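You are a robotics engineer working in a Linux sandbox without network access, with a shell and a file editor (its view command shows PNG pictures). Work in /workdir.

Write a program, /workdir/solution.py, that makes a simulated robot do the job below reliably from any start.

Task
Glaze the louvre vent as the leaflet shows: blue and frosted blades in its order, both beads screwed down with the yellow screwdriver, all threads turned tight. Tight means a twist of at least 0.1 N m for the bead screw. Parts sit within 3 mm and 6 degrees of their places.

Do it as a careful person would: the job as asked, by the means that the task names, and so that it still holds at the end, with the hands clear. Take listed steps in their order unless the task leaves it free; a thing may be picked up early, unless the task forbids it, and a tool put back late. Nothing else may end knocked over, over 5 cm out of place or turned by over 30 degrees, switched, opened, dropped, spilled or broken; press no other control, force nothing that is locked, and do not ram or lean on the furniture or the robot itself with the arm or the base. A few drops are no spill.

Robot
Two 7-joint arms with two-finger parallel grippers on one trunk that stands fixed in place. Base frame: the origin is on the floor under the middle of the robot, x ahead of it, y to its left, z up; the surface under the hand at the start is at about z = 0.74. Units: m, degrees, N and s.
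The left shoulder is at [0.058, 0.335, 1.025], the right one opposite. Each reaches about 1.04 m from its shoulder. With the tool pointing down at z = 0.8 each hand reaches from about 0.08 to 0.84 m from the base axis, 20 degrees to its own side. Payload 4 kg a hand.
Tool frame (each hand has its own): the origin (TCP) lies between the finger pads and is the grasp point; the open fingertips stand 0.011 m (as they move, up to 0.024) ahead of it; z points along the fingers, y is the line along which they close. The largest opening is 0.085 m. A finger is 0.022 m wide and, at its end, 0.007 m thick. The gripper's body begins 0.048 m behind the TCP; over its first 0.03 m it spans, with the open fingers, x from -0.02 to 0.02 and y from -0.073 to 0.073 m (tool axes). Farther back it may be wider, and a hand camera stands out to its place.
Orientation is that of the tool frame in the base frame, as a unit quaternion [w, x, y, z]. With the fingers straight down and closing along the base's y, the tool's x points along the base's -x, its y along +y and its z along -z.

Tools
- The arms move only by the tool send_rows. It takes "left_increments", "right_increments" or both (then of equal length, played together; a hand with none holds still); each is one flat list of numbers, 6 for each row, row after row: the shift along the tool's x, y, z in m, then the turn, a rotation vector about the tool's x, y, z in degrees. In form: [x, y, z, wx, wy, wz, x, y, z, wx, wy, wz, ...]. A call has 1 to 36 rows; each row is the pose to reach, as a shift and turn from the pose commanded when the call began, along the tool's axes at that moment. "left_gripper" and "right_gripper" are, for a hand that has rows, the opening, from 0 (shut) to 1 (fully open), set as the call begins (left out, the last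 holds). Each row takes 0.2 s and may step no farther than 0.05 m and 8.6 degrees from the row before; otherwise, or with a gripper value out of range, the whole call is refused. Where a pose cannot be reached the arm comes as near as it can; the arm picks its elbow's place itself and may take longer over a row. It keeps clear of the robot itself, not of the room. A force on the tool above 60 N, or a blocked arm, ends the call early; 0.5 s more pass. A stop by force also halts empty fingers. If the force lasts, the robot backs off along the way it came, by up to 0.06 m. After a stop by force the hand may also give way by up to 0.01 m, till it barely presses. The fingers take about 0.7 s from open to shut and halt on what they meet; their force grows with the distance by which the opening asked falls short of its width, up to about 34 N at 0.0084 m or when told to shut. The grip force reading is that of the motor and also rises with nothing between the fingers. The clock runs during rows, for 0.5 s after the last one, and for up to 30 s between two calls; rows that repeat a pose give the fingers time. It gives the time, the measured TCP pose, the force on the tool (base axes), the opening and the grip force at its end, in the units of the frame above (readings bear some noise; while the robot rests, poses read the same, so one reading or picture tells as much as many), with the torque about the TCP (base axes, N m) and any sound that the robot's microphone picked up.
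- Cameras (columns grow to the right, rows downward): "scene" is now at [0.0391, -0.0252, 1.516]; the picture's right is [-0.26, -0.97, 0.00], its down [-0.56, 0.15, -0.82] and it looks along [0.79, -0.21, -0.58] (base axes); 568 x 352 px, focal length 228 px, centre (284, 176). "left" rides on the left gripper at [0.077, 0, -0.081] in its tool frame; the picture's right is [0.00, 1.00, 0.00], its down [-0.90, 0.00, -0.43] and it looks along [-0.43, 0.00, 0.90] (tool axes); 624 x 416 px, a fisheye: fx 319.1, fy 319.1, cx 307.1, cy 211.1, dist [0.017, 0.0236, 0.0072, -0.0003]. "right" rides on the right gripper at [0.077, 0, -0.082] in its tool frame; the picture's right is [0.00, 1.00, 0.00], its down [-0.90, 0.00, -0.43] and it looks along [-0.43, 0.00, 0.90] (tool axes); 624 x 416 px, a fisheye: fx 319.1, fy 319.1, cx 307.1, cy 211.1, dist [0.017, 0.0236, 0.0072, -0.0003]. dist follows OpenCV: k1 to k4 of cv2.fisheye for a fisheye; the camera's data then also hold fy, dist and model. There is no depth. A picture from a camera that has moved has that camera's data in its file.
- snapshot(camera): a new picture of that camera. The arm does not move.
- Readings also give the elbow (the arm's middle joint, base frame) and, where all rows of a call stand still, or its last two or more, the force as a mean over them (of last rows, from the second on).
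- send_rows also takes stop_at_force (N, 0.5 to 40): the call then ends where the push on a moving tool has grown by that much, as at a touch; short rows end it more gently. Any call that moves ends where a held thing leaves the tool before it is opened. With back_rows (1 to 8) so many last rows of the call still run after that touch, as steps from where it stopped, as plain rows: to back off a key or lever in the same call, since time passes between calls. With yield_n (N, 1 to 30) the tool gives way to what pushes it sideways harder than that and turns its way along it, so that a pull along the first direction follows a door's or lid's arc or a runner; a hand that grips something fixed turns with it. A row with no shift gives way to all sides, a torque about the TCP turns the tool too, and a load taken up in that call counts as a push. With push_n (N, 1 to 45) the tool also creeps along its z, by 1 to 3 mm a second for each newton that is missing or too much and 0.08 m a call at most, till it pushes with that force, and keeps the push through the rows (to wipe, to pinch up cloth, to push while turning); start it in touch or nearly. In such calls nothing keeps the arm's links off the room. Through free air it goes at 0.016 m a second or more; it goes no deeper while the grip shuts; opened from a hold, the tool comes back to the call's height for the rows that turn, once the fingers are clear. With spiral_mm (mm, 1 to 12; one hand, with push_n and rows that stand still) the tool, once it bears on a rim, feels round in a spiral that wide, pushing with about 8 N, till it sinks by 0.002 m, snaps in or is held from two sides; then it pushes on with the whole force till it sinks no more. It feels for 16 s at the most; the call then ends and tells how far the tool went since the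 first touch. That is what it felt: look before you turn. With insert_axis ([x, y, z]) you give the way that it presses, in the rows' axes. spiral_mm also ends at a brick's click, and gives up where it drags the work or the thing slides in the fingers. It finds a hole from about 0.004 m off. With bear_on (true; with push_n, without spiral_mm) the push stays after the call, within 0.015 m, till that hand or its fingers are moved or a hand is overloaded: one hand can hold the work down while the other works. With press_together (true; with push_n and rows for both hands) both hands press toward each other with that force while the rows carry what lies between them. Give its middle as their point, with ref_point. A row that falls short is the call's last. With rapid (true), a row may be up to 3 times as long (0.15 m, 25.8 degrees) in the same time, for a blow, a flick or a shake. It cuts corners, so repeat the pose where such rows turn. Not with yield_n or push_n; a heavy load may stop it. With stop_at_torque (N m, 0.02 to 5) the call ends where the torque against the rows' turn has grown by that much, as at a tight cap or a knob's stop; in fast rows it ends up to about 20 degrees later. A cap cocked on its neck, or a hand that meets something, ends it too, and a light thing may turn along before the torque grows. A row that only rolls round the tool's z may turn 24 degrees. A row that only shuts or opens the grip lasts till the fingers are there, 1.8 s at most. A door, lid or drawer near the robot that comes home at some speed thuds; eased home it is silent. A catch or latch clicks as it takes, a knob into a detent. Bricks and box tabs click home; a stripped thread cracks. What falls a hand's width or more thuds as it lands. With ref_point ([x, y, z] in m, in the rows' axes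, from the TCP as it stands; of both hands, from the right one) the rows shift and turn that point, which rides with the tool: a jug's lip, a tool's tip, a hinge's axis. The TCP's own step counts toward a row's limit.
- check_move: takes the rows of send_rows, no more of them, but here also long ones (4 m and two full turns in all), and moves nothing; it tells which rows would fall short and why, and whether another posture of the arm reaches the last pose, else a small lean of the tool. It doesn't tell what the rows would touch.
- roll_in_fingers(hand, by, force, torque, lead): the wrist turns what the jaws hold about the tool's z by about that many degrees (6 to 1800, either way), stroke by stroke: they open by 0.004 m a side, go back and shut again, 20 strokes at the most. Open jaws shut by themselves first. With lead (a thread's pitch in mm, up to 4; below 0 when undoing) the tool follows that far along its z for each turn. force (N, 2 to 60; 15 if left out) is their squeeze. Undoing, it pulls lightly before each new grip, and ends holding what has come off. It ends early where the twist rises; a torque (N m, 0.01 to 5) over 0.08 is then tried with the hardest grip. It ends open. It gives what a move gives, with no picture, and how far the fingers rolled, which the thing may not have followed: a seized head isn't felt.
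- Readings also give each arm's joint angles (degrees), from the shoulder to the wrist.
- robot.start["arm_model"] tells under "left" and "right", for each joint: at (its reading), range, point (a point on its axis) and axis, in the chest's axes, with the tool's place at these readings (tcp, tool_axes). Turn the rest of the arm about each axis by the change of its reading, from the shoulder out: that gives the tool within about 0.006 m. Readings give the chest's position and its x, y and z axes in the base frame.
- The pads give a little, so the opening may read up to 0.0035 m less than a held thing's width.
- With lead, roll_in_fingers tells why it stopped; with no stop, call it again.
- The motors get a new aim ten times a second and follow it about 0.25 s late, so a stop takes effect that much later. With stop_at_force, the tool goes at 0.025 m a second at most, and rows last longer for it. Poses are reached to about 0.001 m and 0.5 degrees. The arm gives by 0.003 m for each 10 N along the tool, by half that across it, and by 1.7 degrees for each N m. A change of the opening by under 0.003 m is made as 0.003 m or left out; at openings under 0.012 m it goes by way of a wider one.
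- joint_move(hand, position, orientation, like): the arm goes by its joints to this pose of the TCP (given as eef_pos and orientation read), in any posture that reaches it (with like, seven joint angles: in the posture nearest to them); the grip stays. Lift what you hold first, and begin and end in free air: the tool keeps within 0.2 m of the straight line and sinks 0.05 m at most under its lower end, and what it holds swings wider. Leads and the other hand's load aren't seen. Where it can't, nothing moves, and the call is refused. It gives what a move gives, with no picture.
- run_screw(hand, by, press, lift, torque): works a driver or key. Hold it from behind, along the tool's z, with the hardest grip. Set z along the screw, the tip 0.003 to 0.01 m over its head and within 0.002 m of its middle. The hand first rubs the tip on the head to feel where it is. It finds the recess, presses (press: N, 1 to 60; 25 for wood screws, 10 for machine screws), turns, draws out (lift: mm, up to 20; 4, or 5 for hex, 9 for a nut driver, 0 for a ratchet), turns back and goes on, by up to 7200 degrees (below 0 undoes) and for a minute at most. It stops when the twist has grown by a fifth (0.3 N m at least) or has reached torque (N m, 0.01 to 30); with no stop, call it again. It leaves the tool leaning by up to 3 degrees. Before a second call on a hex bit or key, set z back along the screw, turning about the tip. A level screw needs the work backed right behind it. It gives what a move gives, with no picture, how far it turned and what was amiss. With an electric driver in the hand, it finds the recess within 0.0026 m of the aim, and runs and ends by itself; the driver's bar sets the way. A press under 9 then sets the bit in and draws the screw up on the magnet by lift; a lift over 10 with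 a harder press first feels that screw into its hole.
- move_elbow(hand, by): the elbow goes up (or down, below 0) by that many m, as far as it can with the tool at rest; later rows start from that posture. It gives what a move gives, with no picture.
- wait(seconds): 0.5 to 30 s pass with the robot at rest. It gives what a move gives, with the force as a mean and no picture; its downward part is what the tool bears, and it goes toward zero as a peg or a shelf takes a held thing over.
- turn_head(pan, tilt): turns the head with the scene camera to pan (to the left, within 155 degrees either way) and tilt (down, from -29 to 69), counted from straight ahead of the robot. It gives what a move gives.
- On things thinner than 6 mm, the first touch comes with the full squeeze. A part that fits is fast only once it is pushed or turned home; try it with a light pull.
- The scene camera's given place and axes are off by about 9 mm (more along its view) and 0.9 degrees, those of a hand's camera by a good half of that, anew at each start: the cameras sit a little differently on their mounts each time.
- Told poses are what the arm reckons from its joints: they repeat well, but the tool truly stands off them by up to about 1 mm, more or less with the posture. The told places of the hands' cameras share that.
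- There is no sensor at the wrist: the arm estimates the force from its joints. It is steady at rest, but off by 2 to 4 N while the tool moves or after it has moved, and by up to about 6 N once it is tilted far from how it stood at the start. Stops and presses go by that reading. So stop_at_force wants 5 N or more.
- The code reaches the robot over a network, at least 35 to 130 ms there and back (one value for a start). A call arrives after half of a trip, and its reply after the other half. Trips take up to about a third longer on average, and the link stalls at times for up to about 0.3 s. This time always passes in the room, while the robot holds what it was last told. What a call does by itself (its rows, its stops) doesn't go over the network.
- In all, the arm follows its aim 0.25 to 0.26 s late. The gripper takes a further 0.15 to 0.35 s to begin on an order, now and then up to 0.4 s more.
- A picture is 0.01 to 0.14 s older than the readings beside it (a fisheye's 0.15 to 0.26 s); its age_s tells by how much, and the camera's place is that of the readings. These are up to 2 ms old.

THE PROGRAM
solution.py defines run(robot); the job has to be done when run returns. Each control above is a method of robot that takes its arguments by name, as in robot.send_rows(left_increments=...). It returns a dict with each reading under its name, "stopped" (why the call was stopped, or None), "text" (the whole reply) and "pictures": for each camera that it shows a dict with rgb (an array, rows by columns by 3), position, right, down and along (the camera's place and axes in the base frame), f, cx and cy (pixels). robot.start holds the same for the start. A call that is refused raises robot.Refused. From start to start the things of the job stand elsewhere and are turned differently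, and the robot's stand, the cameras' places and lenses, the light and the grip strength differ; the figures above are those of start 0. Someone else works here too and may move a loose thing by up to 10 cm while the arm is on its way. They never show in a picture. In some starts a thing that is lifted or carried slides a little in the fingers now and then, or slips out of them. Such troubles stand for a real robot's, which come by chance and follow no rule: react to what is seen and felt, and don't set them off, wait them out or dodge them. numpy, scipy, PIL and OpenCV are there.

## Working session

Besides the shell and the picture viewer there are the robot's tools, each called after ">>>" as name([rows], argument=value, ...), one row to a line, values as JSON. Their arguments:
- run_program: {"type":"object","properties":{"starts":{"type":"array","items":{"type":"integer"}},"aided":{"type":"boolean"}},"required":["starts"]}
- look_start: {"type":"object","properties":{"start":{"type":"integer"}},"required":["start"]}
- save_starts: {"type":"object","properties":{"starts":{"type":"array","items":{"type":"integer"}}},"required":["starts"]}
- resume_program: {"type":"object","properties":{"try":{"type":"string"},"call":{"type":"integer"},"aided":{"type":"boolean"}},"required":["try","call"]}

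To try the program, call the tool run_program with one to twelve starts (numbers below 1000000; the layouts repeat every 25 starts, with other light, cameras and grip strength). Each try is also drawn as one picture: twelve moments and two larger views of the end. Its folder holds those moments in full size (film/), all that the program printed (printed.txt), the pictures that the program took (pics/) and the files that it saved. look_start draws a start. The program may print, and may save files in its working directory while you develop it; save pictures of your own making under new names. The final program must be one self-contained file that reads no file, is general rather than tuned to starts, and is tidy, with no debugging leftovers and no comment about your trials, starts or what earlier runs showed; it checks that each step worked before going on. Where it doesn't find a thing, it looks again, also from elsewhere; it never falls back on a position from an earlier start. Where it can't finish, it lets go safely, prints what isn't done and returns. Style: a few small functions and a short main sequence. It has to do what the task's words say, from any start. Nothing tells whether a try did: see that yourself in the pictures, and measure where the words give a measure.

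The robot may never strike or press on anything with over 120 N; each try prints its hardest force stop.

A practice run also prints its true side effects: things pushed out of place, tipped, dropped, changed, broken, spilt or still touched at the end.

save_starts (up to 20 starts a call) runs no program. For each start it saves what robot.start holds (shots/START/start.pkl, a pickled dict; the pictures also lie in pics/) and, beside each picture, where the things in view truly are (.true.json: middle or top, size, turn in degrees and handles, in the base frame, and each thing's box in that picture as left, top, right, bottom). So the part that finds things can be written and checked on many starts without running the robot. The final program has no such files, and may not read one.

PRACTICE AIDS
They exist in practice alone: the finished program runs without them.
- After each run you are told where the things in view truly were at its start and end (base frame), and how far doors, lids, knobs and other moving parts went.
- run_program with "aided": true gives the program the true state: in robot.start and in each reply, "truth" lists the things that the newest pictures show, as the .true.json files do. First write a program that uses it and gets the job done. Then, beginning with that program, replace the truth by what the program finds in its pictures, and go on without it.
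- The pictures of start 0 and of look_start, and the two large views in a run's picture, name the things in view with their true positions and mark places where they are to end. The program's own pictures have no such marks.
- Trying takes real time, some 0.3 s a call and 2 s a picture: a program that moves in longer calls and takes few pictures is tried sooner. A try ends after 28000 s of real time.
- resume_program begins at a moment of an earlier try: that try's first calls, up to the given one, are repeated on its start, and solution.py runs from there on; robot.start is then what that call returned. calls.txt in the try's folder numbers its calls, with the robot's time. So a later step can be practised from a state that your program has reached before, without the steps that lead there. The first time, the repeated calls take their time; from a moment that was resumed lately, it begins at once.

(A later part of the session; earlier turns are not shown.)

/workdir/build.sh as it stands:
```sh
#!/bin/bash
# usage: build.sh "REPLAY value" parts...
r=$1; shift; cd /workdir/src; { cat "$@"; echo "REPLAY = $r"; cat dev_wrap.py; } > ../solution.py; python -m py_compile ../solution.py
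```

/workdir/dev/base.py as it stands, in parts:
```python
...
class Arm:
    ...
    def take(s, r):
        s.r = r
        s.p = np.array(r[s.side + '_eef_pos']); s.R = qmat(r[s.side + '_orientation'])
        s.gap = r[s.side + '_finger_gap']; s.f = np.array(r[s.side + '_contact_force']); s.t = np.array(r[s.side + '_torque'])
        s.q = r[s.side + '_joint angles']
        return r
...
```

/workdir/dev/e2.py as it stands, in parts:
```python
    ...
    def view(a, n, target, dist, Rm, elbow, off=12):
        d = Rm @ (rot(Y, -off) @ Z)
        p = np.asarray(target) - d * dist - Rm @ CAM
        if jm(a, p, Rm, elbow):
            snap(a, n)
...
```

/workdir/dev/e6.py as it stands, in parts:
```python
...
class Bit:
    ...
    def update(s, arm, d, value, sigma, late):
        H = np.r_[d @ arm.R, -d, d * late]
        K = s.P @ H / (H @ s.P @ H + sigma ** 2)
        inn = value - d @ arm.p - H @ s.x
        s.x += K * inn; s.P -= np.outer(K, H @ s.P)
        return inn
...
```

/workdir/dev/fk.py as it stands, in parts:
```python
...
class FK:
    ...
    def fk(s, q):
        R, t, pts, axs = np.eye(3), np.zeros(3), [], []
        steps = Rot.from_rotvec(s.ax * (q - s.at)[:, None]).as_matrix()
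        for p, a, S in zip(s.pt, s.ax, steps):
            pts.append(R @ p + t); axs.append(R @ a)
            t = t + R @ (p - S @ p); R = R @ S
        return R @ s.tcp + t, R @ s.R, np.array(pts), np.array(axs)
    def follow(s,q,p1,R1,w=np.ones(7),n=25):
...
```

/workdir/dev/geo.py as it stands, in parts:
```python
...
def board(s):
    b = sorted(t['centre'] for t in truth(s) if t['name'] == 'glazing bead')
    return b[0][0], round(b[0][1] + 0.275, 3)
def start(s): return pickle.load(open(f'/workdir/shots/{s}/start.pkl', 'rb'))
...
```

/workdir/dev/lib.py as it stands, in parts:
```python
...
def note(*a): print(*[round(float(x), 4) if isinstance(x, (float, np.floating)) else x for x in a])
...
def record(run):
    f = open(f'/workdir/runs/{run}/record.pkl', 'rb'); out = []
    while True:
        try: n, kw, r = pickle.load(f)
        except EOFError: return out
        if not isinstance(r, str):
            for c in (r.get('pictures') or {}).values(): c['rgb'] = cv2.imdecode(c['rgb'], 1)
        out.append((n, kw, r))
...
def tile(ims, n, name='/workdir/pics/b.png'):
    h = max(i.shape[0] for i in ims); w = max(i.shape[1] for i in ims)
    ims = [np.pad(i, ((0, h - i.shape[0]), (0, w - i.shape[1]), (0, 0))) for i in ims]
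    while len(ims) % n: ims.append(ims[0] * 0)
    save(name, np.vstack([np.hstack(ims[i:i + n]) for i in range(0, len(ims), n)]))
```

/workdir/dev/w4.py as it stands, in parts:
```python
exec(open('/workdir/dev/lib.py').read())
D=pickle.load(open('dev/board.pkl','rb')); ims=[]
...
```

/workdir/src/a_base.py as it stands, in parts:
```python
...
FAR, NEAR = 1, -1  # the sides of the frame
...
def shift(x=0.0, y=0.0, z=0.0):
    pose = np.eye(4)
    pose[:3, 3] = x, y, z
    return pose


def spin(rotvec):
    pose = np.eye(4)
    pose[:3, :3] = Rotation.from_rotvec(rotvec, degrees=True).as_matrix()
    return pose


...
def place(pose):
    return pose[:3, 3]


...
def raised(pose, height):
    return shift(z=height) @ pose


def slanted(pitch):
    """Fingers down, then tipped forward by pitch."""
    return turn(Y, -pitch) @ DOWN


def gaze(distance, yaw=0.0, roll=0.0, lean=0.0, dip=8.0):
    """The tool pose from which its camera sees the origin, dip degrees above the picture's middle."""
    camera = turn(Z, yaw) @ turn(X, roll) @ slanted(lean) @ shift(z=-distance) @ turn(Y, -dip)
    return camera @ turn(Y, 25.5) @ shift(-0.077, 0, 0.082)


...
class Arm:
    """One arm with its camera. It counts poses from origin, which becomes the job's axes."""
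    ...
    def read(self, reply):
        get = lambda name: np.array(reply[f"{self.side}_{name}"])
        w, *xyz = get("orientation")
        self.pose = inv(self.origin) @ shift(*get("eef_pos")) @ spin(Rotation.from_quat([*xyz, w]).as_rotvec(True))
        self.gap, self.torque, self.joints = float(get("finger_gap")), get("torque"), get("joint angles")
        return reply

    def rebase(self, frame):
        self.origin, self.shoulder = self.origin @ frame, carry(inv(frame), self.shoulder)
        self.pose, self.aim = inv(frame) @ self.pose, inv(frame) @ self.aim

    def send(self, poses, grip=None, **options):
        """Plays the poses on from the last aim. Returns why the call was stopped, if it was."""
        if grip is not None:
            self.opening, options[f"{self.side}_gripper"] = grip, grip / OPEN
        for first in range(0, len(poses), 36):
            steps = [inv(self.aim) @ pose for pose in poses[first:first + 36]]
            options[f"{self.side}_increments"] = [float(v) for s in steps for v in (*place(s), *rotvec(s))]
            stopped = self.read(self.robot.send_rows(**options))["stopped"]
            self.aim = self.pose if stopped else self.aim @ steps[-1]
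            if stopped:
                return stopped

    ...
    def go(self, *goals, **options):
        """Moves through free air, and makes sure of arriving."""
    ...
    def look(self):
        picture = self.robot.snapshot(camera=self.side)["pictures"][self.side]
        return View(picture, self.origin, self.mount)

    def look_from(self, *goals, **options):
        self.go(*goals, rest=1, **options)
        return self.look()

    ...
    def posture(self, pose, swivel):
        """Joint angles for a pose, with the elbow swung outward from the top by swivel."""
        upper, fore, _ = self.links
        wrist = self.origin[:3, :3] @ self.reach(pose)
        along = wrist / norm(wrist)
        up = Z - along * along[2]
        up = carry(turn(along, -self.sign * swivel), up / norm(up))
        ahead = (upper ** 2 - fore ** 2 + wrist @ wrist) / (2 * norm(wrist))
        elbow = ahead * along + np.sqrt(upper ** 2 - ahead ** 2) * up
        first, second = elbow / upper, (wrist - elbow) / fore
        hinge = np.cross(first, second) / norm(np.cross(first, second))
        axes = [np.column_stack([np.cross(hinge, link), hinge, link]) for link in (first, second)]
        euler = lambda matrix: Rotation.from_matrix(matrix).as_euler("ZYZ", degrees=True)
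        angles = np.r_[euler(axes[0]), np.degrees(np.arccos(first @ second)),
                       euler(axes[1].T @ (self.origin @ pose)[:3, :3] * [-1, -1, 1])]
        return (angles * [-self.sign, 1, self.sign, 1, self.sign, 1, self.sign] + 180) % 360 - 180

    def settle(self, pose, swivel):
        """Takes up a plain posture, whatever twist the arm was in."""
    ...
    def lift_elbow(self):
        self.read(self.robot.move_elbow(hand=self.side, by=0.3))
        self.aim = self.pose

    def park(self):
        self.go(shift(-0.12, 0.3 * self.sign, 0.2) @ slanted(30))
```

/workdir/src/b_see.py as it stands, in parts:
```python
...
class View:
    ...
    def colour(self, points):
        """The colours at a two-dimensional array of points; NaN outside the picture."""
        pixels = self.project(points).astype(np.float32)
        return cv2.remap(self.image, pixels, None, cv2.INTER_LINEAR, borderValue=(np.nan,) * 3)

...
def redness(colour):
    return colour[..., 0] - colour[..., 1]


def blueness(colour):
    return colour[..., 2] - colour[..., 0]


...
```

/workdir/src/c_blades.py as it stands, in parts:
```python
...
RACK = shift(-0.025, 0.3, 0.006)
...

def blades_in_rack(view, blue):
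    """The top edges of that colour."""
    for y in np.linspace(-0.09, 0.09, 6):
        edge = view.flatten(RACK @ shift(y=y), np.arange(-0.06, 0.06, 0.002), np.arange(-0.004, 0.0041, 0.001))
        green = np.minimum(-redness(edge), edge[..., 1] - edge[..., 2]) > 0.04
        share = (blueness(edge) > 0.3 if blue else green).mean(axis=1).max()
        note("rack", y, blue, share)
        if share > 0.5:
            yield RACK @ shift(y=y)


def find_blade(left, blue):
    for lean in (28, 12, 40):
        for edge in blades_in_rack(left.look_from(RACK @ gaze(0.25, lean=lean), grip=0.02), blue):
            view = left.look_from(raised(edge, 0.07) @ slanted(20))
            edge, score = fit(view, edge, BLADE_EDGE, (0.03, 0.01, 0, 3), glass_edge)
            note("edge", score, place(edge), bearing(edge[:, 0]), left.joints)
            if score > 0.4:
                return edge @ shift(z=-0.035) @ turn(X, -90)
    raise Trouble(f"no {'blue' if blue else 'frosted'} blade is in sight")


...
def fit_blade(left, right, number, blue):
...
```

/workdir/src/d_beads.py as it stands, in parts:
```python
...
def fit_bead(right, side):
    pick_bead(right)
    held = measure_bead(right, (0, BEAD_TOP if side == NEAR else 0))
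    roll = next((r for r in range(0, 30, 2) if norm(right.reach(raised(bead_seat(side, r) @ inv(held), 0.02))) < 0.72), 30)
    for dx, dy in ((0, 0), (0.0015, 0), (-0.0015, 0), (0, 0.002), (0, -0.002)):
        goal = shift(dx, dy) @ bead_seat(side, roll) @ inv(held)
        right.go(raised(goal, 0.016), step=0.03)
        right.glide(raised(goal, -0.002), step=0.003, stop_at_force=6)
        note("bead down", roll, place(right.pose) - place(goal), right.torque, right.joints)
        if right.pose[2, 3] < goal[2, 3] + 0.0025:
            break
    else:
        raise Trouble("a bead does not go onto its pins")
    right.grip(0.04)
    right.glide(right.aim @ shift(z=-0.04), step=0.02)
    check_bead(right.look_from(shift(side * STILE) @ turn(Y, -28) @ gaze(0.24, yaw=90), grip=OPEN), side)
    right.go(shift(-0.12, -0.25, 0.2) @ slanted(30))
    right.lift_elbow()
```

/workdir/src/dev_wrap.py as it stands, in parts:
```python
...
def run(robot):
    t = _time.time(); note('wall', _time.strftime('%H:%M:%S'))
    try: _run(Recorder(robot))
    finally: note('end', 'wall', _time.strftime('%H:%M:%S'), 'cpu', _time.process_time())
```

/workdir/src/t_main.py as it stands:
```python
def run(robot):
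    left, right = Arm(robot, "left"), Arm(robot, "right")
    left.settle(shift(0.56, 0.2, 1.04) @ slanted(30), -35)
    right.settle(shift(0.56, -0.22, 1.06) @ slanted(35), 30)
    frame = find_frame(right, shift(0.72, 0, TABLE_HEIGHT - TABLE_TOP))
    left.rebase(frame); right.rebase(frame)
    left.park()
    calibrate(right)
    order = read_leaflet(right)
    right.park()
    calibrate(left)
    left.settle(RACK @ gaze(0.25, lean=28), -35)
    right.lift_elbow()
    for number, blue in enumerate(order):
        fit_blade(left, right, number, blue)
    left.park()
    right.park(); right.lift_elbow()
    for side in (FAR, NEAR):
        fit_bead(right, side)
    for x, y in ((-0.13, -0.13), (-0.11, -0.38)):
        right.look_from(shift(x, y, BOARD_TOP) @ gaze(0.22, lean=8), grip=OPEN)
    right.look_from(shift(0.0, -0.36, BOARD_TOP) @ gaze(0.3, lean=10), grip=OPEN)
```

```bash
cd /workdir && cat > dev/dry.py <<'EOF'
exec(open('/workdir/dev/lib.py').read())
from fk import FK
class Fake:
    Refused=RuntimeError
    def __init__(s,n):
        s.start=start(n); s.K={a:FK(s.start,a) for a in('left','right')}; s.q={a:np.array(s.start[a+'_joint angles'],float) for a in s.K}; s.log=[]; s.tag=''
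    def T(s,a):
        p,R,pts,_=s.K[a].fk(np.radians(s.q[a])); T=shift(*p); T[:3,:3]=R; return T,pts
    def rec(s,a):
        T,pts=s.T(a); s.log.append((s.tag,a,s.q[a].copy(),pts[3].copy(),pts[5].copy(),norm(pts[5]-pts[1])))
    def reply(s):
        r={'stopped':None}
        for a in s.K:
            T,_=s.T(a); x,y,z,w=Rotation.from_matrix(T[:3,:3]).as_quat()
            r.update({a+'_eef_pos':place(T),a+'_orientation':[w,x,y,z],a+'_finger_gap':0,a+'_torque':[0,0,0],a+'_joint angles':s.q[a]})
        return r
    def send_rows(s,**k):
        for a in s.K:
            if a+'_increments' in k:
                T0,_=s.T(a)
                for r in np.reshape(k[a+'_increments'],(-1,6)):
                    G=T0@shift(*r[:3])@spin(r[3:]); s.q[a]=s.K[a].follow(s.q[a],place(G),G[:3,:3],n=2); s.rec(a)
        return s.reply()
    def joint_move(s,hand,position,orientation,like):
        w,*v=orientation; s.q[hand]=s.K[hand].follow(like,np.array(position),Rotation.from_quat([*v,w]).as_matrix(),n=3); return s.reply()
    def move_elbow(s,hand,by):
        K=s.K[hand]; T,_=s.T(hand)
        for _ in range(80):
            q=np.radians(s.q[hand]); tp,tR,pts,axs=K.fk(q); J=np.vstack([np.cross(axs,tp-pts).T,axs.T]); n=np.linalg.svd(J)[2][-1]
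            dz=(K.fk(q+n*1e-3)[2][3][2]-pts[3][2])/1e-3*np.sign(by)
            if abs(dz)<0.008: break
            s.q[hand]=K.follow(np.degrees(q+n*np.sign(dz)*0.04),place(T),T[:3,:3],n=1); s.rec(hand)
        return s.reply()
    def report(s,by):
        for tag in dict.fromkeys(l[0] for l in s.log):
            for a in s.K:
                L=[l for l in s.log if l[0]==tag and l[1]==a]
                if not L: continue
                q=np.array([l[2] for l in L]); e=np.array([l[3] for l in L]); sp=[l[5] for l in L]
                print(f"  {tag:8s}{a[0]} elbow y-by {e[:,1].min()-by:.2f}..{e[:,1].max()-by:.2f} z>{e[:,2].min():.2f} span {min(sp):.2f}..{max(sp):.3f} q",' '.join(f'{a:.0f}:{b:.0f}' for a,b in zip(q.min(0),q.max(0))))
class Dummy:
    def flatten(s,*a): return np.zeros((3,3,3))+[0,0,1.]
Arm.look=lambda s:Dummy(); Arm.expect=lambda *a:None; note=lambda *a:None
fit=lambda view,pose,*a,**k:(pose,1)
def setup(n):
    r=Fake(n); left,right=Arm(r,'left'),Arm(r,'right'); bx,by=board(n)
    left.settle(shift(0.56, 0.2, 1.04) @ slanted(30), -35); right.settle(shift(0.56, -0.22, 1.06) @ slanted(35), 30)
    for a in (left,right): a.rebase(shift(bx+0.025,by,0.819))
    return r,left,right,by
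EOF
cat > dev/d1.py <<'EOF'
exec(open('/workdir/dev/dry.py').read())
for n in (4,15,11,1):
    r,left,right,by=setup(n); print(n,board(n))
    r.tag='cal'; left.park()
    for arm in (right,left):
        for distance, yaw, roll, lean in ((0.27, 0, 15, 15), (0.25, -20, 50, 12), (0.25, 55, 10, 25), (0.23, 45, -15, 30), (0.27, 5, 10, 48)): arm.go(gaze(distance, -arm.sign * yaw, -arm.sign * roll, lean))
        if arm is right: right.park()
    left.settle(RACK @ gaze(0.25, lean=28), -35); right.lift_elbow()
    for k,j in enumerate((1,0,3,2,5,4)):
        r.tag='blade0' if k==0 else 'blades'
        blades_in_rack=lambda v,b:[RACK@shift(y=-0.09+0.036*j)]
        fit_blade(left,right,k,True)
    r.tag='beads'; left.park(); right.park(); right.lift_elbow()
    for side in (FAR,NEAR): fit_bead(right,side)
    r.report(by)
EOF
time python dev/d1.py
```

```text
4 (0.695, -0.15)
  cal     l elbow y-by 0.08..0.28 z>1.15 span 0.43..0.579 q 48:100 29:72 41:77 78:111 -161:-37 7:70 -9:100
  cal     r elbow y-by -0.48..-0.25 z>1.20 span 0.25..0.557 q -68:-14 18:66 -76:-18 82:143 -4:169 -44:92 -149:18
  blade0  l elbow y-by 0.24..0.69 z>0.94 span 0.37..0.610 q -29:75 27:102 -88:64 68:123 -274:-110 -55:13 80:236
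  blade0  r elbow y-by -0.50..-0.23 z>1.13 span 0.49..0.562 q -54:-7 21:76 -54:-23 81:98 -57:-12 22:54 21:55
  blades  l elbow y-by 0.25..0.69 z>0.94 span 0.37..0.624 q -29:72 26:102 -88:59 64:123 -1179:-274 -49:55 239:1124
  blades  r elbow y-by -0.51..-0.26 z>1.12 span 0.49..0.594 q -52:-12 50:77 -56:-25 73:96 -57:-29 24:54 23:55
  beads   l elbow y-by 0.32..0.32 z>1.29 span 0.50..0.576 q 31:61 25:51 2:53 78:97 -1171:-1099 28:39 1075:1116
  beads   r elbow y-by -0.35..-0.20 z>1.17 span 0.41..0.712 q -32:-3 16:70 -51:-2 28:113 -27:23 6:78 -1:82
15 (0.745, -0.1)
  cal     l elbow y-by 0.04..0.24 z>1.17 span 0.44..0.606 q 36:91 28:68 39:75 71:109 -174:-37 16:70 -2:111
  cal     r elbow y-by -0.48..-0.28 z>1.21 span 0.32..0.597 q -45:-7 22:65 -74:-13 72:130 2:166 -46:81 -151:6
  blade0  l elbow y-by 0.20..0.38 z>1.22 span 0.39..0.635 q 9:61 35:62 5:61 62:118 -121:-45 13:85 8:84
  blade0  r elbow y-by -0.53..-0.23 z>1.10 span 0.52..0.618 q -47:1 25:81 -60:-19 66:91 -53:-7 28:48 10:49
  blades  l elbow y-by 0.24..0.66 z>0.93 span 0.39..0.649 q -32:56 26:104 -92:54 56:118 -841:-87 -60:84 50:783
  blades  r elbow y-by -0.53..-0.26 z>1.10 span 0.53..0.628 q -45:-3 55:81 -60:-23 63:88 -54:-26 29:51 13:50
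  beads   l elbow y-by 0.28..0.28 z>1.28 span 0.52..0.598 q 28:49 29:53 9:51 72:91 -807:-747 38:42 728:751
  beads   r elbow y-by -0.37..-0.21 z>1.17 span 0.46..0.710 q -23:4 21:70 -46:1 30:103 -24:25 13:72 -9:79
11 (0.745, 0.05)
  cal     l elbow y-by -0.03..0.17 z>1.27 span 0.34..0.591 q 20:70 25:53 37:76 75:128 -188:-36 30:75 21:139
  cal     r elbow y-by -0.49..-0.21 z>1.24 span 0.40..0.600 q -30:33 22:60 -74:-9 71:115 18:168 -37:62 -169:-23
  blade0  l elbow y-by 0.10..0.33 z>1.21 span 0.37..0.608 q -7:40 36:63 5:63 70:122 -112:-56 30:99 29:103
  blade0  r elbow y-by -0.65..-0.27 z>0.97 span 0.50..0.664 q -39:17 24:98 -84:-19 51:95 -27:8 11:35 -17:32
  blades  l elbow y-by 0.18..0.59 z>0.93 span 0.37..0.617 q -47:22 25:104 -94:54 67:122 -668:-79 -95:59 53:667
  blades  r elbow y-by -0.64..-0.30 z>0.98 span 0.52..0.649 q -36:12 57:97 -83:-22 56:90 -40:-21 12:38 -6:46
  beads   l elbow y-by 0.21..0.21 z>1.30 span 0.51..0.556 q 14:27 24:49 9:42 83:95 -626:-572 -49:-40 569:583
  beads   r elbow y-by -0.44..-0.25 z>1.16 span 0.50..0.715 q -9:25 22:72 -42:8 27:96 -21:33 18:77 -31:66
1 (0.695, 0.05)
  cal     l elbow y-by -0.05..0.17 z>1.28 span 0.30..0.541 q 25:77 22:53 40:78 87:135 -191:-35 27:74 21:142
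  cal     r elbow y-by -0.49..-0.19 z>1.26 span 0.36..0.552 q -30:40 17:57 -74:-8 83:122 22:173 -29:66 -176:-29
  blade0  l elbow y-by 0.09..0.32 z>1.23 span 0.32..0.560 q -7:45 33:61 5:68 83:131 -115:-56 30:103 35:110
  blade0  r elbow y-by -0.67..-0.28 z>0.95 span 0.45..0.619 q -43:16 19:101 -87:-23 66:105 -23:12 3:32 -21:24
  blades  l elbow y-by 0.20..0.61 z>0.92 span 0.32..0.571 q -53:27 21:105 -91:43 79:131 -675:-82 -90:58 61:675
  blades  r elbow y-by -0.66..-0.32 z>0.95 span 0.47..0.603 q -40:10 52:101 -87:-26 70:100 -33:-16 3:31 -5:40
  beads   l elbow y-by 0.21..0.22 z>1.33 span 0.46..0.507 q 15:30 17:44 9:43 94:104 -632:-567 -47:-36 567:592
  beads   r elbow y-by -0.45..-0.25 z>1.17 span 0.46..0.711 q -13:28 16:70 -48:9 29:104 -21:42 13:69 -42:63
real	0m4.352s
user	0m4.291s
sys	0m0.101s
```

```bash
cd /workdir && python - <<'EOF'
s=open('src/c_blades.py').read()
a=s.index('def blades_in_rack'); b=s.index('            view = left.look_from(raised(edge')
s=s[:a]+'''def blades_in_rack(view, blue):
    """The top edges of that colour. Frosted blades have green edges; blue ones may glare white."""
    for y in np.linspace(-0.09, 0.09, 6):
        edge = view.flatten(RACK @ shift(y=y), np.arange(-0.066, 0.067, 0.002), np.arange(-0.004, 0.0041, 0.001))
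        glass = np.percentile(blueness(edge), 15, axis=1).max()
        green = np.median(np.minimum(-redness(edge), edge[..., 1] - edge[..., 2]), axis=1).max()
        note("rack", y, blue, glass, green)
        if glass > -0.3 and (green < 0.06) == blue:
            yield RACK @ shift(y=y)


def find_blade(left, blue):
    for yaw in (0, -20, 20):
        for edge in blades_in_rack(left.look_from(RACK @ gaze(0.25, yaw, lean=3), grip=0.02), blue):
'''+s[b:]
open('src/c_blades.py','w').write(s)
s=open('src/a_base.py').read()
s=s.replace('''        return (angles * [-self.sign, 1, self.sign, 1, self.sign, 1, self.sign] + 180) % 360 - 180
''','''        if abs(angles[4]) > 100:
            angles[4:] = angles[4] + 180, -angles[5], angles[6] + 180
        return (angles * [-self.sign, 1, self.sign, 1, self.sign, 1, self.sign] + 180) % 360 - 180
''')
s=s.replace('''    def park(self):
        self.go(shift(-0.12, 0.3 * self.sign, 0.2) @ slanted(30))
''','''    def park(self):
        """Withdraws to its own end of the board. Both elbows lean right, away from the wall."""
        rest = shift(-0.08, 0.3 * self.sign, 0.16) @ slanted(18)
        self.go(shift(*place(rest)) @ shift(*-place(self.pose)) @ self.pose)
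        self.settle(rest, -30 * self.sign)
''')
s=s.replace('''        rest = shift(-0.08, 0.3 * self.sign, 0.16) @ slanted(18)
        self.go(shift(*place(rest)) @ shift(*-place(self.pose)) @ self.pose)
        self.settle(rest, -30 * self.sign)
''','''        rest = shift(-0.08, 0.3 * self.sign, 0.16) @ slanted(18)
        self.go(rest)
        self.settle(rest, -30 * self.sign)
''')
open('src/a_base.py','w').write(s)
s=open('src/d_beads.py').read()
s=s.replace('''    right.go(shift(-0.12, -0.25, 0.2) @ slanted(30))
    right.lift_elbow()
''','''    right.park()
''')
open('src/d_beads.py','w').write(s)
s=open('src/t_main.py').read()
s=s.replace("    left.settle(RACK @ gaze(0.25, lean=28), -35)\n    right.lift_elbow()\n","    left.park()\n").replace("right.park(); right.lift_elbow()","right.park()")
open('src/t_main.py','w').write(s)
s=open('dev/d1.py').read()
s=s.replace("left.settle(RACK @ gaze(0.25, lean=28), -35); right.lift_elbow()","left.park()").replace("; right.lift_elbow()","")
open('dev/d1.py','w').write(s)
EOF
python dev/d1.py | grep -v "cal "
```

```text
4 (0.695, -0.15)
  blade0  l elbow y-by 0.25..0.45 z>1.23 span 0.48..0.607 q 5:48 36:61 -11:47 70:100 -122:-28 41:74 -2:76
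  blade0  r elbow y-by -0.55..-0.28 z>0.98 span 0.49..0.563 q -61:-15 40:97 -82:-44 80:96 -5:26 18:55 -10:15
  blades  l elbow y-by 0.24..0.49 z>1.22 span 0.48..0.622 q 0:47 34:62 -18:44 66:100 -121:-23 27:71 -8:79
  blades  r elbow y-by -0.55..-0.32 z>0.98 span 0.49..0.595 q -60:-20 58:96 -82:-46 72:96 -11:7 20:46 -7:19
  beads   l elbow y-by 0.31..0.32 z>1.29 span 0.57..0.585 q 31:45 36:52 3:43 76:80 -87:-25 31:56 -0:31
  beads   r elbow y-by -0.42..-0.23 z>1.14 span 0.42..0.713 q -51:-6 25:76 -77:-15 28:111 9:62 10:82 -49:73
15 (0.745, -0.1)
  blade0  l elbow y-by 0.23..0.45 z>1.22 span 0.52..0.635 q -2:37 39:63 -13:43 62:91 -112:-30 45:72 2:69
  blade0  r elbow y-by -0.57..-0.28 z>0.97 span 0.53..0.619 q -52:-7 44:98 -84:-43 66:88 -4:28 25:58 -15:13
  blades  l elbow y-by 0.22..0.47 z>1.21 span 0.52..0.646 q -6:37 38:64 -19:41 58:91 -111:-26 34:70 -3:70
  blades  r elbow y-by -0.56..-0.31 z>0.98 span 0.53..0.629 q -51:-11 62:97 -84:-44 62:88 -11:7 26:48 -12:18
  beads   l elbow y-by 0.28..0.29 z>1.27 span 0.60..0.607 q 25:34 40:54 3:40 69:72 -80:-26 37:59 4:27
  beads   r elbow y-by -0.43..-0.26 z>1.13 span 0.47..0.711 q -36:-2 29:76 -73:-20 29:101 9:61 19:79 -50:70
11 (0.745, 0.05)
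  blade0  l elbow y-by 0.16..0.37 z>1.22 span 0.52..0.609 q -13:24 38:62 -4:44 70:91 -102:-36 43:86 21:64
  blade0  r elbow y-by -0.65..-0.31 z>0.94 span 0.52..0.665 q -39:11 43:103 -91:-41 51:90 12:34 11:57 -32:-3
  blades  l elbow y-by 0.15..0.42 z>1.22 span 0.52..0.618 q -20:25 35:63 -16:37 67:91 -98:-28 40:80 14:65
  blades  r elbow y-by -0.64..-0.35 z>0.94 span 0.52..0.649 q -37:6 63:102 -90:-41 56:90 3:15 10:37 -29:7
  beads   l elbow y-by 0.21..0.23 z>1.30 span 0.57..0.588 q 10:17 37:50 3:36 75:80 -80:-28 46:58 21:39
  beads   r elbow y-by -0.49..-0.31 z>1.13 span 0.51..0.715 q -17:11 29:77 -70:-25 26:93 12:67 31:83 -69:58
1 (0.695, 0.05)
  blade0  l elbow y-by 0.14..0.35 z>1.24 span 0.47..0.561 q -10:30 33:59 3:51 82:102 -105:-38 38:92 27:70
  blade0  r elbow y-by -0.67..-0.32 z>0.93 span 0.47..0.620 q -43:10 38:104 -90:-38 65:101 14:35 3:53 -37:-11
  blades  l elbow y-by 0.16..0.42 z>1.23 span 0.47..0.571 q -22:28 29:60 -16:37 79:101 -99:-25 32:81 15:73
  blades  r elbow y-by -0.66..-0.36 z>0.93 span 0.47..0.603 q -40:5 59:103 -89:-40 70:100 8:22 3:29 -33:-0
  beads   l elbow y-by 0.21..0.23 z>1.32 span 0.52..0.543 q 11:20 30:45 2:36 86:92 -87:-26 45:53 22:49
  beads   r elbow y-by -0.51..-0.32 z>1.13 span 0.47..0.711 q -21:10 24:76 -73:-26 29:102 14:72 29:76 -82:56
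```

```bash
cd /workdir && ./build.sh None a_base.py b_see.py c_blades.py d_beads.py t_main.py
```

```text
(no output)
```

>>> run_program(starts=[4,11,21,13])

```text
start 4: the program crashed; ended at 118 s after 65 calls; force stops 0; side effects: none; picture: runs/018_start4/film.png
truly, at the start (base frame, m): blue blade middle [0.695, 0.096, 0.79], turned -90.0 degrees; frosted blade middle [0.695, 0.06, 0.79], turned -90.0 degrees; frosted blade middle [0.695, 0.168, 0.79], turned -90.0 degrees; blue blade middle [0.695, 0.132, 0.79], turned -90.0 degrees; frosted blade middle [0.695, 0.24, 0.79], turned -90.0 degrees; blue blade middle [0.695, 0.204, 0.79], turned -90.0 degrees; glazing bead middle [0.695, -0.365, 0.768], turned 0.0 degrees; glazing bead middle [0.695, -0.425, 0.768], turned 0.0 degrees; bead screw middle [0.66, -0.549, 0.764], turned 44.0 degrees; bead screw middle [0.61, -0.508, 0.764], turned 106.0 degrees; louvre frame middle [0.72, -0.15, 0.79], turned -90.0 degrees; louvre job board middle [0.695, -0.15, 0.755], turned -90.0 degrees
truly, at the end (base frame, m): blue blade middle [0.721, -0.05, 0.789], turned 90.0 degrees; frosted blade middle [0.695, 0.06, 0.79], turned -90.0 degrees; frosted blade middle [0.695, 0.168, 0.79], turned -90.0 degrees; blue blade middle [0.695, 0.132, 0.79], turned -90.0 degrees; frosted blade middle [0.695, 0.24, 0.79], turned -90.0 degrees; blue blade middle [0.695, 0.204, 0.79], turned -90.0 degrees; glazing bead middle [0.695, -0.365, 0.768], turned 0.0 degrees; glazing bead middle [0.695, -0.425, 0.768], turned 0.0 degrees; louvre frame middle [0.72, -0.15, 0.79], turned -90.0 degrees; louvre job board middle [0.695, -0.15, 0.755], turned -90.0 degrees; cross screwdriver middle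 [0.74, -0.51, 0.77], turned 0.0 degrees
Traceback (most recent call last):
  File "solution.py", line 708, in run
    try: _run(Recorder(robot))
         ~~~~^^^^^^^^^^^^^^^^^
  File "solution.py", line 656, in run
    fit_blade(left, right, number, blue)
    ~~~~~~~~~^^^^^^^^^^^^^^^^^^^^^^^^^^^
  File "solution.py", line 532, in fit_blade
    fetch_blade(left, right, blue)
    ~~~~~~~~~~~^^^^^^^^^^^^^^^^^^^
  File "solution.py", line 497, in fetch_blade
    left.expect("blade", GLASS)
    ~~~~~~~~~~~^^^^^^^^^^^^^^^^
  File "solution.py", line 154, in expect
    raise Trouble(f"the {self.side} hand does not hold the {thing}")
<run_path>.Trouble: the left hand does not hold the blade

start 11: the program crashed; ended at 95 s after 50 calls; force stops 0; side effects: louvre blade0 is still touched; picture: runs/018_start11/film.png
truly, at the start (base frame, m): blue blade middle [0.745, 0.296, 0.79], turned -90.0 degrees; frosted blade middle [0.745, 0.26, 0.79], turned -90.0 degrees; frosted blade middle [0.745, 0.368, 0.79], turned -90.0 degrees; blue blade middle [0.745, 0.332, 0.79], turned -90.0 degrees; frosted blade middle [0.745, 0.44, 0.79], turned -90.0 degrees; blue blade middle [0.745, 0.404, 0.79], turned -90.0 degrees; glazing bead middle [0.745, -0.165, 0.768], turned 0.0 degrees; glazing bead middle [0.745, -0.225, 0.768], turned 0.0 degrees; bead screw middle [0.634, -0.016, 0.764], turned 79.0 degrees; bead screw middle [0.589, -0.259, 0.764], turned -14.0 degrees
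truly, at the end (base frame, m): blue blade middle [0.769, 0.086, 0.864], turned 90.0 degrees; frosted blade middle [0.745, 0.26, 0.79], turned -90.0 degrees; frosted blade middle [0.745, 0.368, 0.79], turned -90.0 degrees; blue blade middle [0.745, 0.332, 0.79], turned -90.0 degrees; frosted blade middle [0.745, 0.44, 0.79], turned -90.0 degrees; blue blade middle [0.745, 0.404, 0.79], turned -90.0 degrees; glazing bead middle [0.745, -0.165, 0.768], turned 0.0 degrees; glazing bead middle [0.745, -0.225, 0.768], turned 0.0 degrees; bead screw middle [0.634, -0.016, 0.764], turned 79.0 degrees; louvre frame middle [0.77, 0.05, 0.79], turned -90.0 degrees; louvre job board middle [0.745, 0.05, 0.755], turned -90.0 degrees; louvre leaflet middle [1.106, -0.103, 0.873], turned -98.0 degrees; cross screwdriver middle [0.79, -0.31, 0.77], turned 0.0 degrees
Traceback (most recent call last):
  File "solution.py", line 708, in run
    try: _run(Recorder(robot))
         ~~~~^^^^^^^^^^^^^^^^^
  File "solution.py", line 656, in run
    fit_blade(left, right, number, blue)
    ~~~~~~~~~^^^^^^^^^^^^^^^^^^^^^^^^^^^
  File "solution.py", line 540, in fit_blade
    held, colour = measure_blade(left.look(), right, held)
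                   ~~~~~~~~~~~~~^^^^^^^^^^^^^^^^^^^^^^^^^^
  File "solution.py", line 515, in measure_blade
    raise Trouble("the blade and the frame cannot be made out")
<run_path>.Trouble: the blade and the frame cannot be made out

start 21: the program crashed; ended at 103 s after 50 calls; force stops 0; side effects: louvre blade0 is still touched; picture: runs/018_start21/film.png
truly, at the start (base frame, m): blue blade middle [0.745, 0.196, 0.79], turned -90.0 degrees; frosted blade middle [0.745, 0.16, 0.79], turned -90.0 degrees; frosted blade middle [0.745, 0.268, 0.79], turned -90.0 degrees; blue blade middle [0.745, 0.232, 0.79], turned -90.0 degrees; frosted blade middle [0.745, 0.34, 0.79], turned -90.0 degrees; blue blade middle [0.745, 0.304, 0.79], turned -90.0 degrees; glazing bead middle [0.745, -0.265, 0.768], turned 0.0 degrees; glazing bead middle [0.745, -0.325, 0.768], turned 0.0 degrees; bead screw middle [0.601, -0.193, 0.764], turned -82.0 degrees; bead screw middle [0.567, -0.301, 0.744], turned -91.0 degrees; louvre frame middle [0.77, -0.05, 0.79], turned -90.0 degrees; louvre job board middle [0.745, -0.05, 0.755], turned -90.0 degrees
truly, at the end (base frame, m): blue blade middle [0.771, -0.015, 0.864], turned 90.0 degrees; frosted blade middle [0.745, 0.16, 0.79], turned -90.0 degrees; frosted blade middle [0.745, 0.268, 0.79], turned -90.0 degrees; blue blade middle [0.745, 0.232, 0.79], turned -90.0 degrees; frosted blade middle [0.745, 0.34, 0.79], turned -90.0 degrees; blue blade middle [0.745, 0.304, 0.79], turned -90.0 degrees; glazing bead middle [0.745, -0.265, 0.768], turned 0.0 degrees; glazing bead middle [0.745, -0.325, 0.768], turned 0.0 degrees; bead screw middle [0.601, -0.193, 0.764], turned -82.0 degrees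; louvre frame middle [0.77, -0.05, 0.79], turned -90.0 degrees; louvre job board middle [0.745, -0.05, 0.755], turned -90.0 degrees; cross screwdriver middle [0.79, -0.41, 0.77], turned 0.0 degrees; louvre leaflet middle [1.07, -0.351, 0.873], turned -86.0 degrees
Traceback (most recent call last):
  File "solution.py", line 708, in run
    try: _run(Recorder(robot))
         ~~~~^^^^^^^^^^^^^^^^^
  File "solution.py", line 656, in run
    fit_blade(left, right, number, blue)
    ~~~~~~~~~^^^^^^^^^^^^^^^^^^^^^^^^^^^
  File "solution.py", line 540, in fit_blade
    held, colour = measure_blade(left.look(), right, held)
                   ~~~~~~~~~~~~~^^^^^^^^^^^^^^^^^^^^^^^^^^
  File "solution.py", line 515, in measure_blade
    raise Trouble("the blade and the frame cannot be made out")
<run_path>.Trouble: the blade and the frame cannot be made out

start 13: the program crashed; ended at 104 s after 50 calls; force stops 0; side effects: louvre blade0 is still touched; picture: runs/018_start13/film.png
truly, at the start (base frame, m): blue blade middle [0.695, 0.246, 0.79], turned -90.0 degrees; frosted blade middle [0.695, 0.21, 0.79], turned -90.0 degrees; frosted blade middle [0.695, 0.318, 0.79], turned -90.0 degrees; blue blade middle [0.695, 0.282, 0.79], turned -90.0 degrees; frosted blade middle [0.695, 0.39, 0.79], turned -90.0 degrees; blue blade middle [0.695, 0.354, 0.79], turned -90.0 degrees; glazing bead middle [0.695, -0.215, 0.768], turned 0.0 degrees; glazing bead middle [0.695, -0.275, 0.768], turned 0.0 degrees; bead screw middle [0.679, -0.41, 0.764], turned 162.0 degrees; bead screw middle [0.519, -0.387, 0.744], turned 127.0 degrees; louvre frame middle [0.72, 0.0, 0.79], turned -90.0 degrees; louvre job board middle [0.695, 0.0, 0.755], turned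 -90.0 degrees
truly, at the end (base frame, m): blue blade middle [0.722, 0.034, 0.867], turned 90.0 degrees; frosted blade middle [0.695, 0.21, 0.79], turned -90.0 degrees; frosted blade middle [0.695, 0.318, 0.79], turned -90.0 degrees; blue blade middle [0.695, 0.282, 0.79], turned -90.0 degrees; frosted blade middle [0.695, 0.39, 0.79], turned -90.0 degrees; blue blade middle [0.695, 0.354, 0.79], turned -90.0 degrees; glazing bead middle [0.695, -0.215, 0.768], turned 0.0 degrees; glazing bead middle [0.695, -0.275, 0.768], turned 0.0 degrees; louvre frame middle [0.72, 0.0, 0.79], turned -90.0 degrees; louvre job board middle [0.695, 0.0, 0.755], turned -90.0 degrees; cross screwdriver middle [0.74, -0.36, 0.77], turned 0.0 degrees; louvre leaflet middle [1.013, -0.309, 0.873], turned -85.0 degrees
Traceback (most recent call last):
  File "solution.py", line 708, in run
    try: _run(Recorder(robot))
         ~~~~^^^^^^^^^^^^^^^^^
  File "solution.py", line 656, in run
    fit_blade(left, right, number, blue)
    ~~~~~~~~~^^^^^^^^^^^^^^^^^^^^^^^^^^^
  File "solution.py", line 540, in fit_blade
    held, colour = measure_blade(left.look(), right, held)
                   ~~~~~~~~~~~~~^^^^^^^^^^^^^^^^^^^^^^^^^^
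  File "solution.py", line 515, in measure_blade
    raise Trouble("the blade and the frame cannot be made out")
<run_path>.Trouble: the blade and the frame cannot be made out
```

```bash
cd /workdir && python - <<'EOF'
s=open('src/dev_wrap.py').read()
s=s.replace("    finally: note('end'","    except Exception as e:\n        import traceback; note(traceback.format_exc()); print('EXC', repr(e)[:100])\n    finally: note('end'")
open('src/dev_wrap.py','w').write(s)
EOF
for s in 4 11 21 13; do echo == $s; grep -v "rack\|leaflet\|frame" runs/018_start$s/notes.txt | cut -c1-200; done; grep rack runs/018_start4/notes.txt; cat > dev/last.py <<'EOF'
exec(open('/workdir/dev/lib.py').read())
ims=[]
for a in sys.argv[2:]:
    run,idx=a.split(':'); rec=record(run); pics=[(i,p) for i,x in enumerate(rec) if not isinstance(x[2],str) and x[0]=='snapshot' for p in x[2]['pictures'].values()]
    for k in idx.split(','):
        k=int(k); i,p=pics[k] if k<0 else [q for q in pics if q[0]<=k][-1]
        im=p['rgb'].copy(); cv2.putText(im,f'{run} {i}',(3,14),0,0.5,(255,0,0)); ims.append(im)
tile(ims,int(sys.argv[1]))
EOF
python dev/last.py 3 018_start4:-4,-3,-1 018_start11:-1 018_start21:-1 018_start13:-1
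```

```text
== 4
[0|0] wall 00:41:21
[36|16] calibrate right 29 0.3995 [ 1.7064 -0.0086  1.2707  0.2808 -0.1323 -0.1113  3.0233 -2.1127 -1.0832  0.0848] [ 0.721  -0.1496  0.8206] 0.1795
[62|30] calibrate left 29 0.5164 [-1.2189 -2.0711 -3.358  -0.583  -0.5254 -0.2764  1.4896 -2.7136 -3.0931 -0.1576] [ 0.7194 -0.1502  0.8186] -0.063
[76|36] edge 0.7674 [-0.0243  0.2453  0.006 ] -0.112 [ 43.6  48.8  40.   72.8 -29.9  49.   -3.3]
[96|49] EXTRA [('left hand out of reach, approached as far as the arm can', 'row 1')]
[96|50] blade 0.9757 0.2092 [-0.001   0.0001 -0.0033] 0.2921 [ 0.     -0.0002 -0.0009] 0.2645 [3.7718 4.3311 4.6797]
[102|52] short -0.0005 [ 0.02 -0.28 -0.2 ] [-14.2  63.4 -42.2  80.8  -1.6  18.   -5.2]
[104|55] seated 0.9336 [ 0.      0.0004 -0.    ] [  8.   49.4  -6.9  90.8 -94.3  42.1  56. ]
[108|59] edge 0.6471 [-0.0246  0.2093  0.006 ] -0.224 [ 43.8  50.   35.7  68.  -24.3  50.8 -10.9]
[115|64] STOP stopped in row 5 (left hand): the held thing left the tool; the commanded pose is now the measured one
[118|65] GAP 0.0
[118|65] end wall 00:44:45 cpu 15.6704
== 11
[0|0] wall 00:41:23
[36|16] calibrate right 29 0.2967 [ 5.2562 -2.5544 -1.6689  0.0432  0.0021  0.0427  3.7683 -3.1482  0.7959  0.2064] [0.771  0.049  0.8185] 0.0408
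[61|30] calibrate left 29 0.394 [-0.7028 -1.5522  3.2366  0.0527 -0.1527 -0.1157  2.4518 -2.9914  0.6726 -0.081 ] [0.7696 0.0491 0.8184] -0.2467
[75|36] edge 0.7888 [-0.0258  0.2461  0.006 ] -0.112 [ 21.9  48.6  37.8  71.8 -37.1  50.4  20.8]
[95|49] EXTRA [('left hand out of reach, approached as far as the arm can', 'row 1')]
[95|50] blade 0.968 0.1975 [-0.0025  0.0019 -0.0028] -0.5855 [ 0.0003  0.0001 -0.0002] 0.071 [3.8247 4.3787 4.7155]
[95|50] end wall 00:44:03 cpu 15.889
== 21
[0|0] wall 00:41:23
[35|16] calibrate right 29 0.4164 [ 1.5985 -1.3649  2.8166  0.2062 -0.3364 -0.1857  3.8385  0.9501 -0.0519  0.1014] [ 0.7699 -0.0507  0.8191] 0.1724
[61|30] calibrate left 29 0.4919 [ 0.439   4.867   0.4997  0.26    0.225  -0.2593  4.8977  1.6522 -1.5992 -0.1533] [ 0.7709 -0.05    0.8175] -0.0823
[83|36] edge 0.7617 [-0.0257  0.2457  0.006 ] -0.056 [ 30.8  50.8  38.6  67.5 -33.6  51.7   7.9]
[103|49] EXTRA [('left hand out of reach, approached as far as the arm can', 'row 1')]
[103|50] blade 0.9843 0.1953 [ 0.0019 -0.0002 -0.0051] 0.1618 [-0.0004 -0.0018 -0.0011] 0.087 [3.8547 4.4233 4.7564]
[103|50] end wall 00:44:08 cpu 15.8129
== 13
[0|0] wall 00:41:23
[36|16] calibrate right 29 0.3838 [ 0.7838  3.2307 -1.0237 -0.362   0.0955  0.2744 -2.0512 -3.302  -2.5648 -0.1126] [0.7199 0.0001 0.8185] 0.1801
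[61|30] calibrate left 29 0.4593 [-2.8824  0.1733  2.8739 -0.3969  0.0538  0.247  -1.9582 -4.459  -2.365  -0.4419] [ 0.72   -0.0011  0.8187] -0.1492
[83|36] edge 0.7381 [-0.0251  0.2462  0.006 ] -0.112 [ 32.9  44.8  43.4  82.8 -39.4  46.1  20. ]
[104|49] EXTRA [('left hand out of reach, approached as far as the arm can', 'row 1')]
[104|50] blade 0.9449 0.1747 [ 0.0006 -0.0028 -0.002 ] -0.7473 [ 0.001  -0.0002  0.0008] 0.3 [3.6216 4.2088 4.557 ]
[104|50] end wall 00:44:12 cpu 16.0455
[75|34] rack -0.09 True 0.0023 0.1461
[75|34] rack -0.054 True -0.0368 -0.0273
[107|57] rack -0.09 False 0.0067 0.1465
```

View /workdir/pics/b.png

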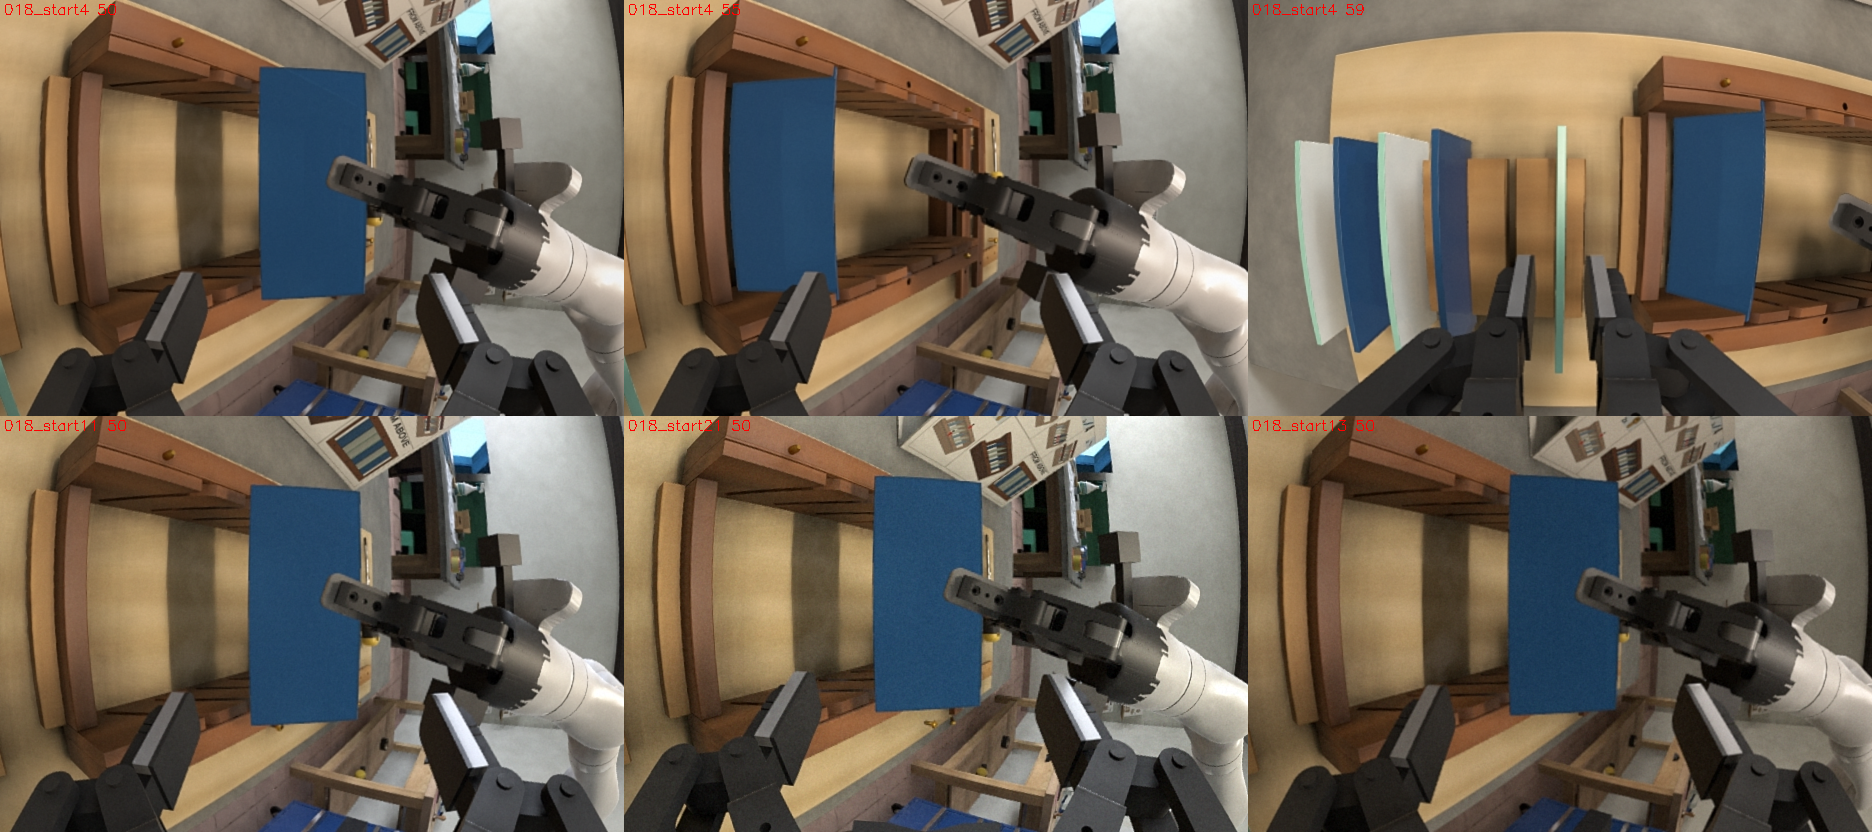

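```bash
cd /workdir && python - <<'EOF'
exec(open('/workdir/dev/lib.py').read())
rec=record('018_start4')
for i in (40,41,42,61,62,63,64,65):
    n,kw,r=rec[i]; print(i,n,r['time'],r['left_eef_pos'],r['left_finger_gap'],r['left_finger_force'],r['left_contact_force'],len(kw.get('left_increments',[]))//6)
print(rec[64][2]['text'][:1500]); print(rec[49][2]['text'][:400])
for i in (1,2,20,33): print(i,rec[i][0],rec[i][2]['time'])
EOF
cat runs/018_start4/calls.txt | sed -n 15,36p | tr '\n' ';'
```

```text
40 send_rows 82.5 [0.6954, 0.0947, 0.8229] 0.0048 23.1 [-0.2, -0.8, 1.5] 0
41 send_rows 84.1 [0.6954, 0.0946, 0.9228] 0.0048 23.0 [1.3, 0.0, 0.0] 5
42 send_rows 86.9 [0.6296, -0.1167, 0.949] 0.0048 22.6 [0.8, -1.8, -2.3] 11
61 send_rows 110.6 [0.6946, 0.0595, 0.8234] 0.0204 0.1 [0.2, 0.3, 0.9] 2
62 send_rows 112.0 [0.6946, 0.0592, 0.8233] 0.0052 23.2 [0.1, 0.1, 0.7] 1
63 send_rows 113.8 [0.6946, 0.0591, 0.8233] 0.0048 22.5 [0.6, 0.1, 1.2] 0
64 send_rows 115.1 [0.6945, 0.0588, 0.9056] 0.0 20.4 [0.8, -1.2, 0.5] 5
65 send_rows 118.2 [0.6304, -0.1169, 0.9486] 0.0 20.2 [2.0, -1.9, 0.0] 11
time: 115.1
left_eef_pos: [0.6945, 0.0588, 0.9056]
left_orientation: [0.002, 0.985, -0.005, 0.174]
left_contact_force: [0.8, -1.2, 0.5]
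left_torque: [0.26, 0.19, 0.06]
left_finger_gap: 0.0
left_finger_force: 20.4
left_joint angles: [43.2, 48.8, 34.4, 67.4, -22.8, 51.7, -11.2]
left_elbow: [0.2971, 0.1171, 1.2991]
right_eef_pos: [0.6312, -0.2437, 0.951]
right_orientation: [0.696, -0.696, 0.123, -0.122]
right_contact_force: [-0.7, 2.3, -1.2]
right_torque: [-0.03, -0.06, -0.33]
right_finger_gap: 0.03
right_finger_force: 0.1
right_joint angles: [-59.6, 92.6, -77.5, 91.2, -12.7, 39.5, 19.7]
right_elbow: [0.2641, -0.698, 1.0119]
left joints allow a turn about the tool's z of: [230.0, -180.0]
chest position: [-0.0, -0.0, 1.0248]
chest axes: [[1.0, 0.0, 0.0], [0.0, 1.0, 0.0], [0.0, 0.0, 1.0]]
head pan, tilt: [-9.9, 47.1]
stopped in row 5 (left hand): the held thing left the tool; the commanded pose is now the measured one
time: 96.0
left_eef_pos: [0.6762, -0.0308, 0.914]
left_orientation: [0.49, 0.854, 0.087, 0.154]
left_contact_force: [1.4, -2.0, 0.8]
left_torque: [0.28, 0.21, 0.05]
left_finger_gap: 0.0852
left_finger_force: 0.1
left_joint angles: [8.0, 49.4, -6.9, 90.8, -94.3, 42.1, 56.0]
left_elbow: [0.377, 0.2911, 1.299]
left hand out of reach, approached as far as the arm can: row 1
right_eef_pos: [0.722, -0.1
1 joint_move 7.4
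2 joint_move 18.3
20 joint_move 50.0
33 send_rows 74.8
15 35.9 s send_rows;16 35.9 s snapshot;17 44.6 s send_rows;18 44.7 s snapshot;19 48.0 s send_rows;20 50.0 s joint_move;21 52.1 s send_rows;22 52.2 s snapshot;23 54.6 s send_rows;24 54.6 s snapshot;25 57.5 s send_rows;26 57.5 s snapshot;27 59.5 s send_rows;28 59.5 s snapshot;29 61.5 s send_rows;30 61.6 s snapshot;31 70.7 s send_rows;32 73.2 s joint_move;33 74.8 s send_rows;34 74.9 s snapshot;35 76.3 s send_rows;36 76.4 s snapshot;
```

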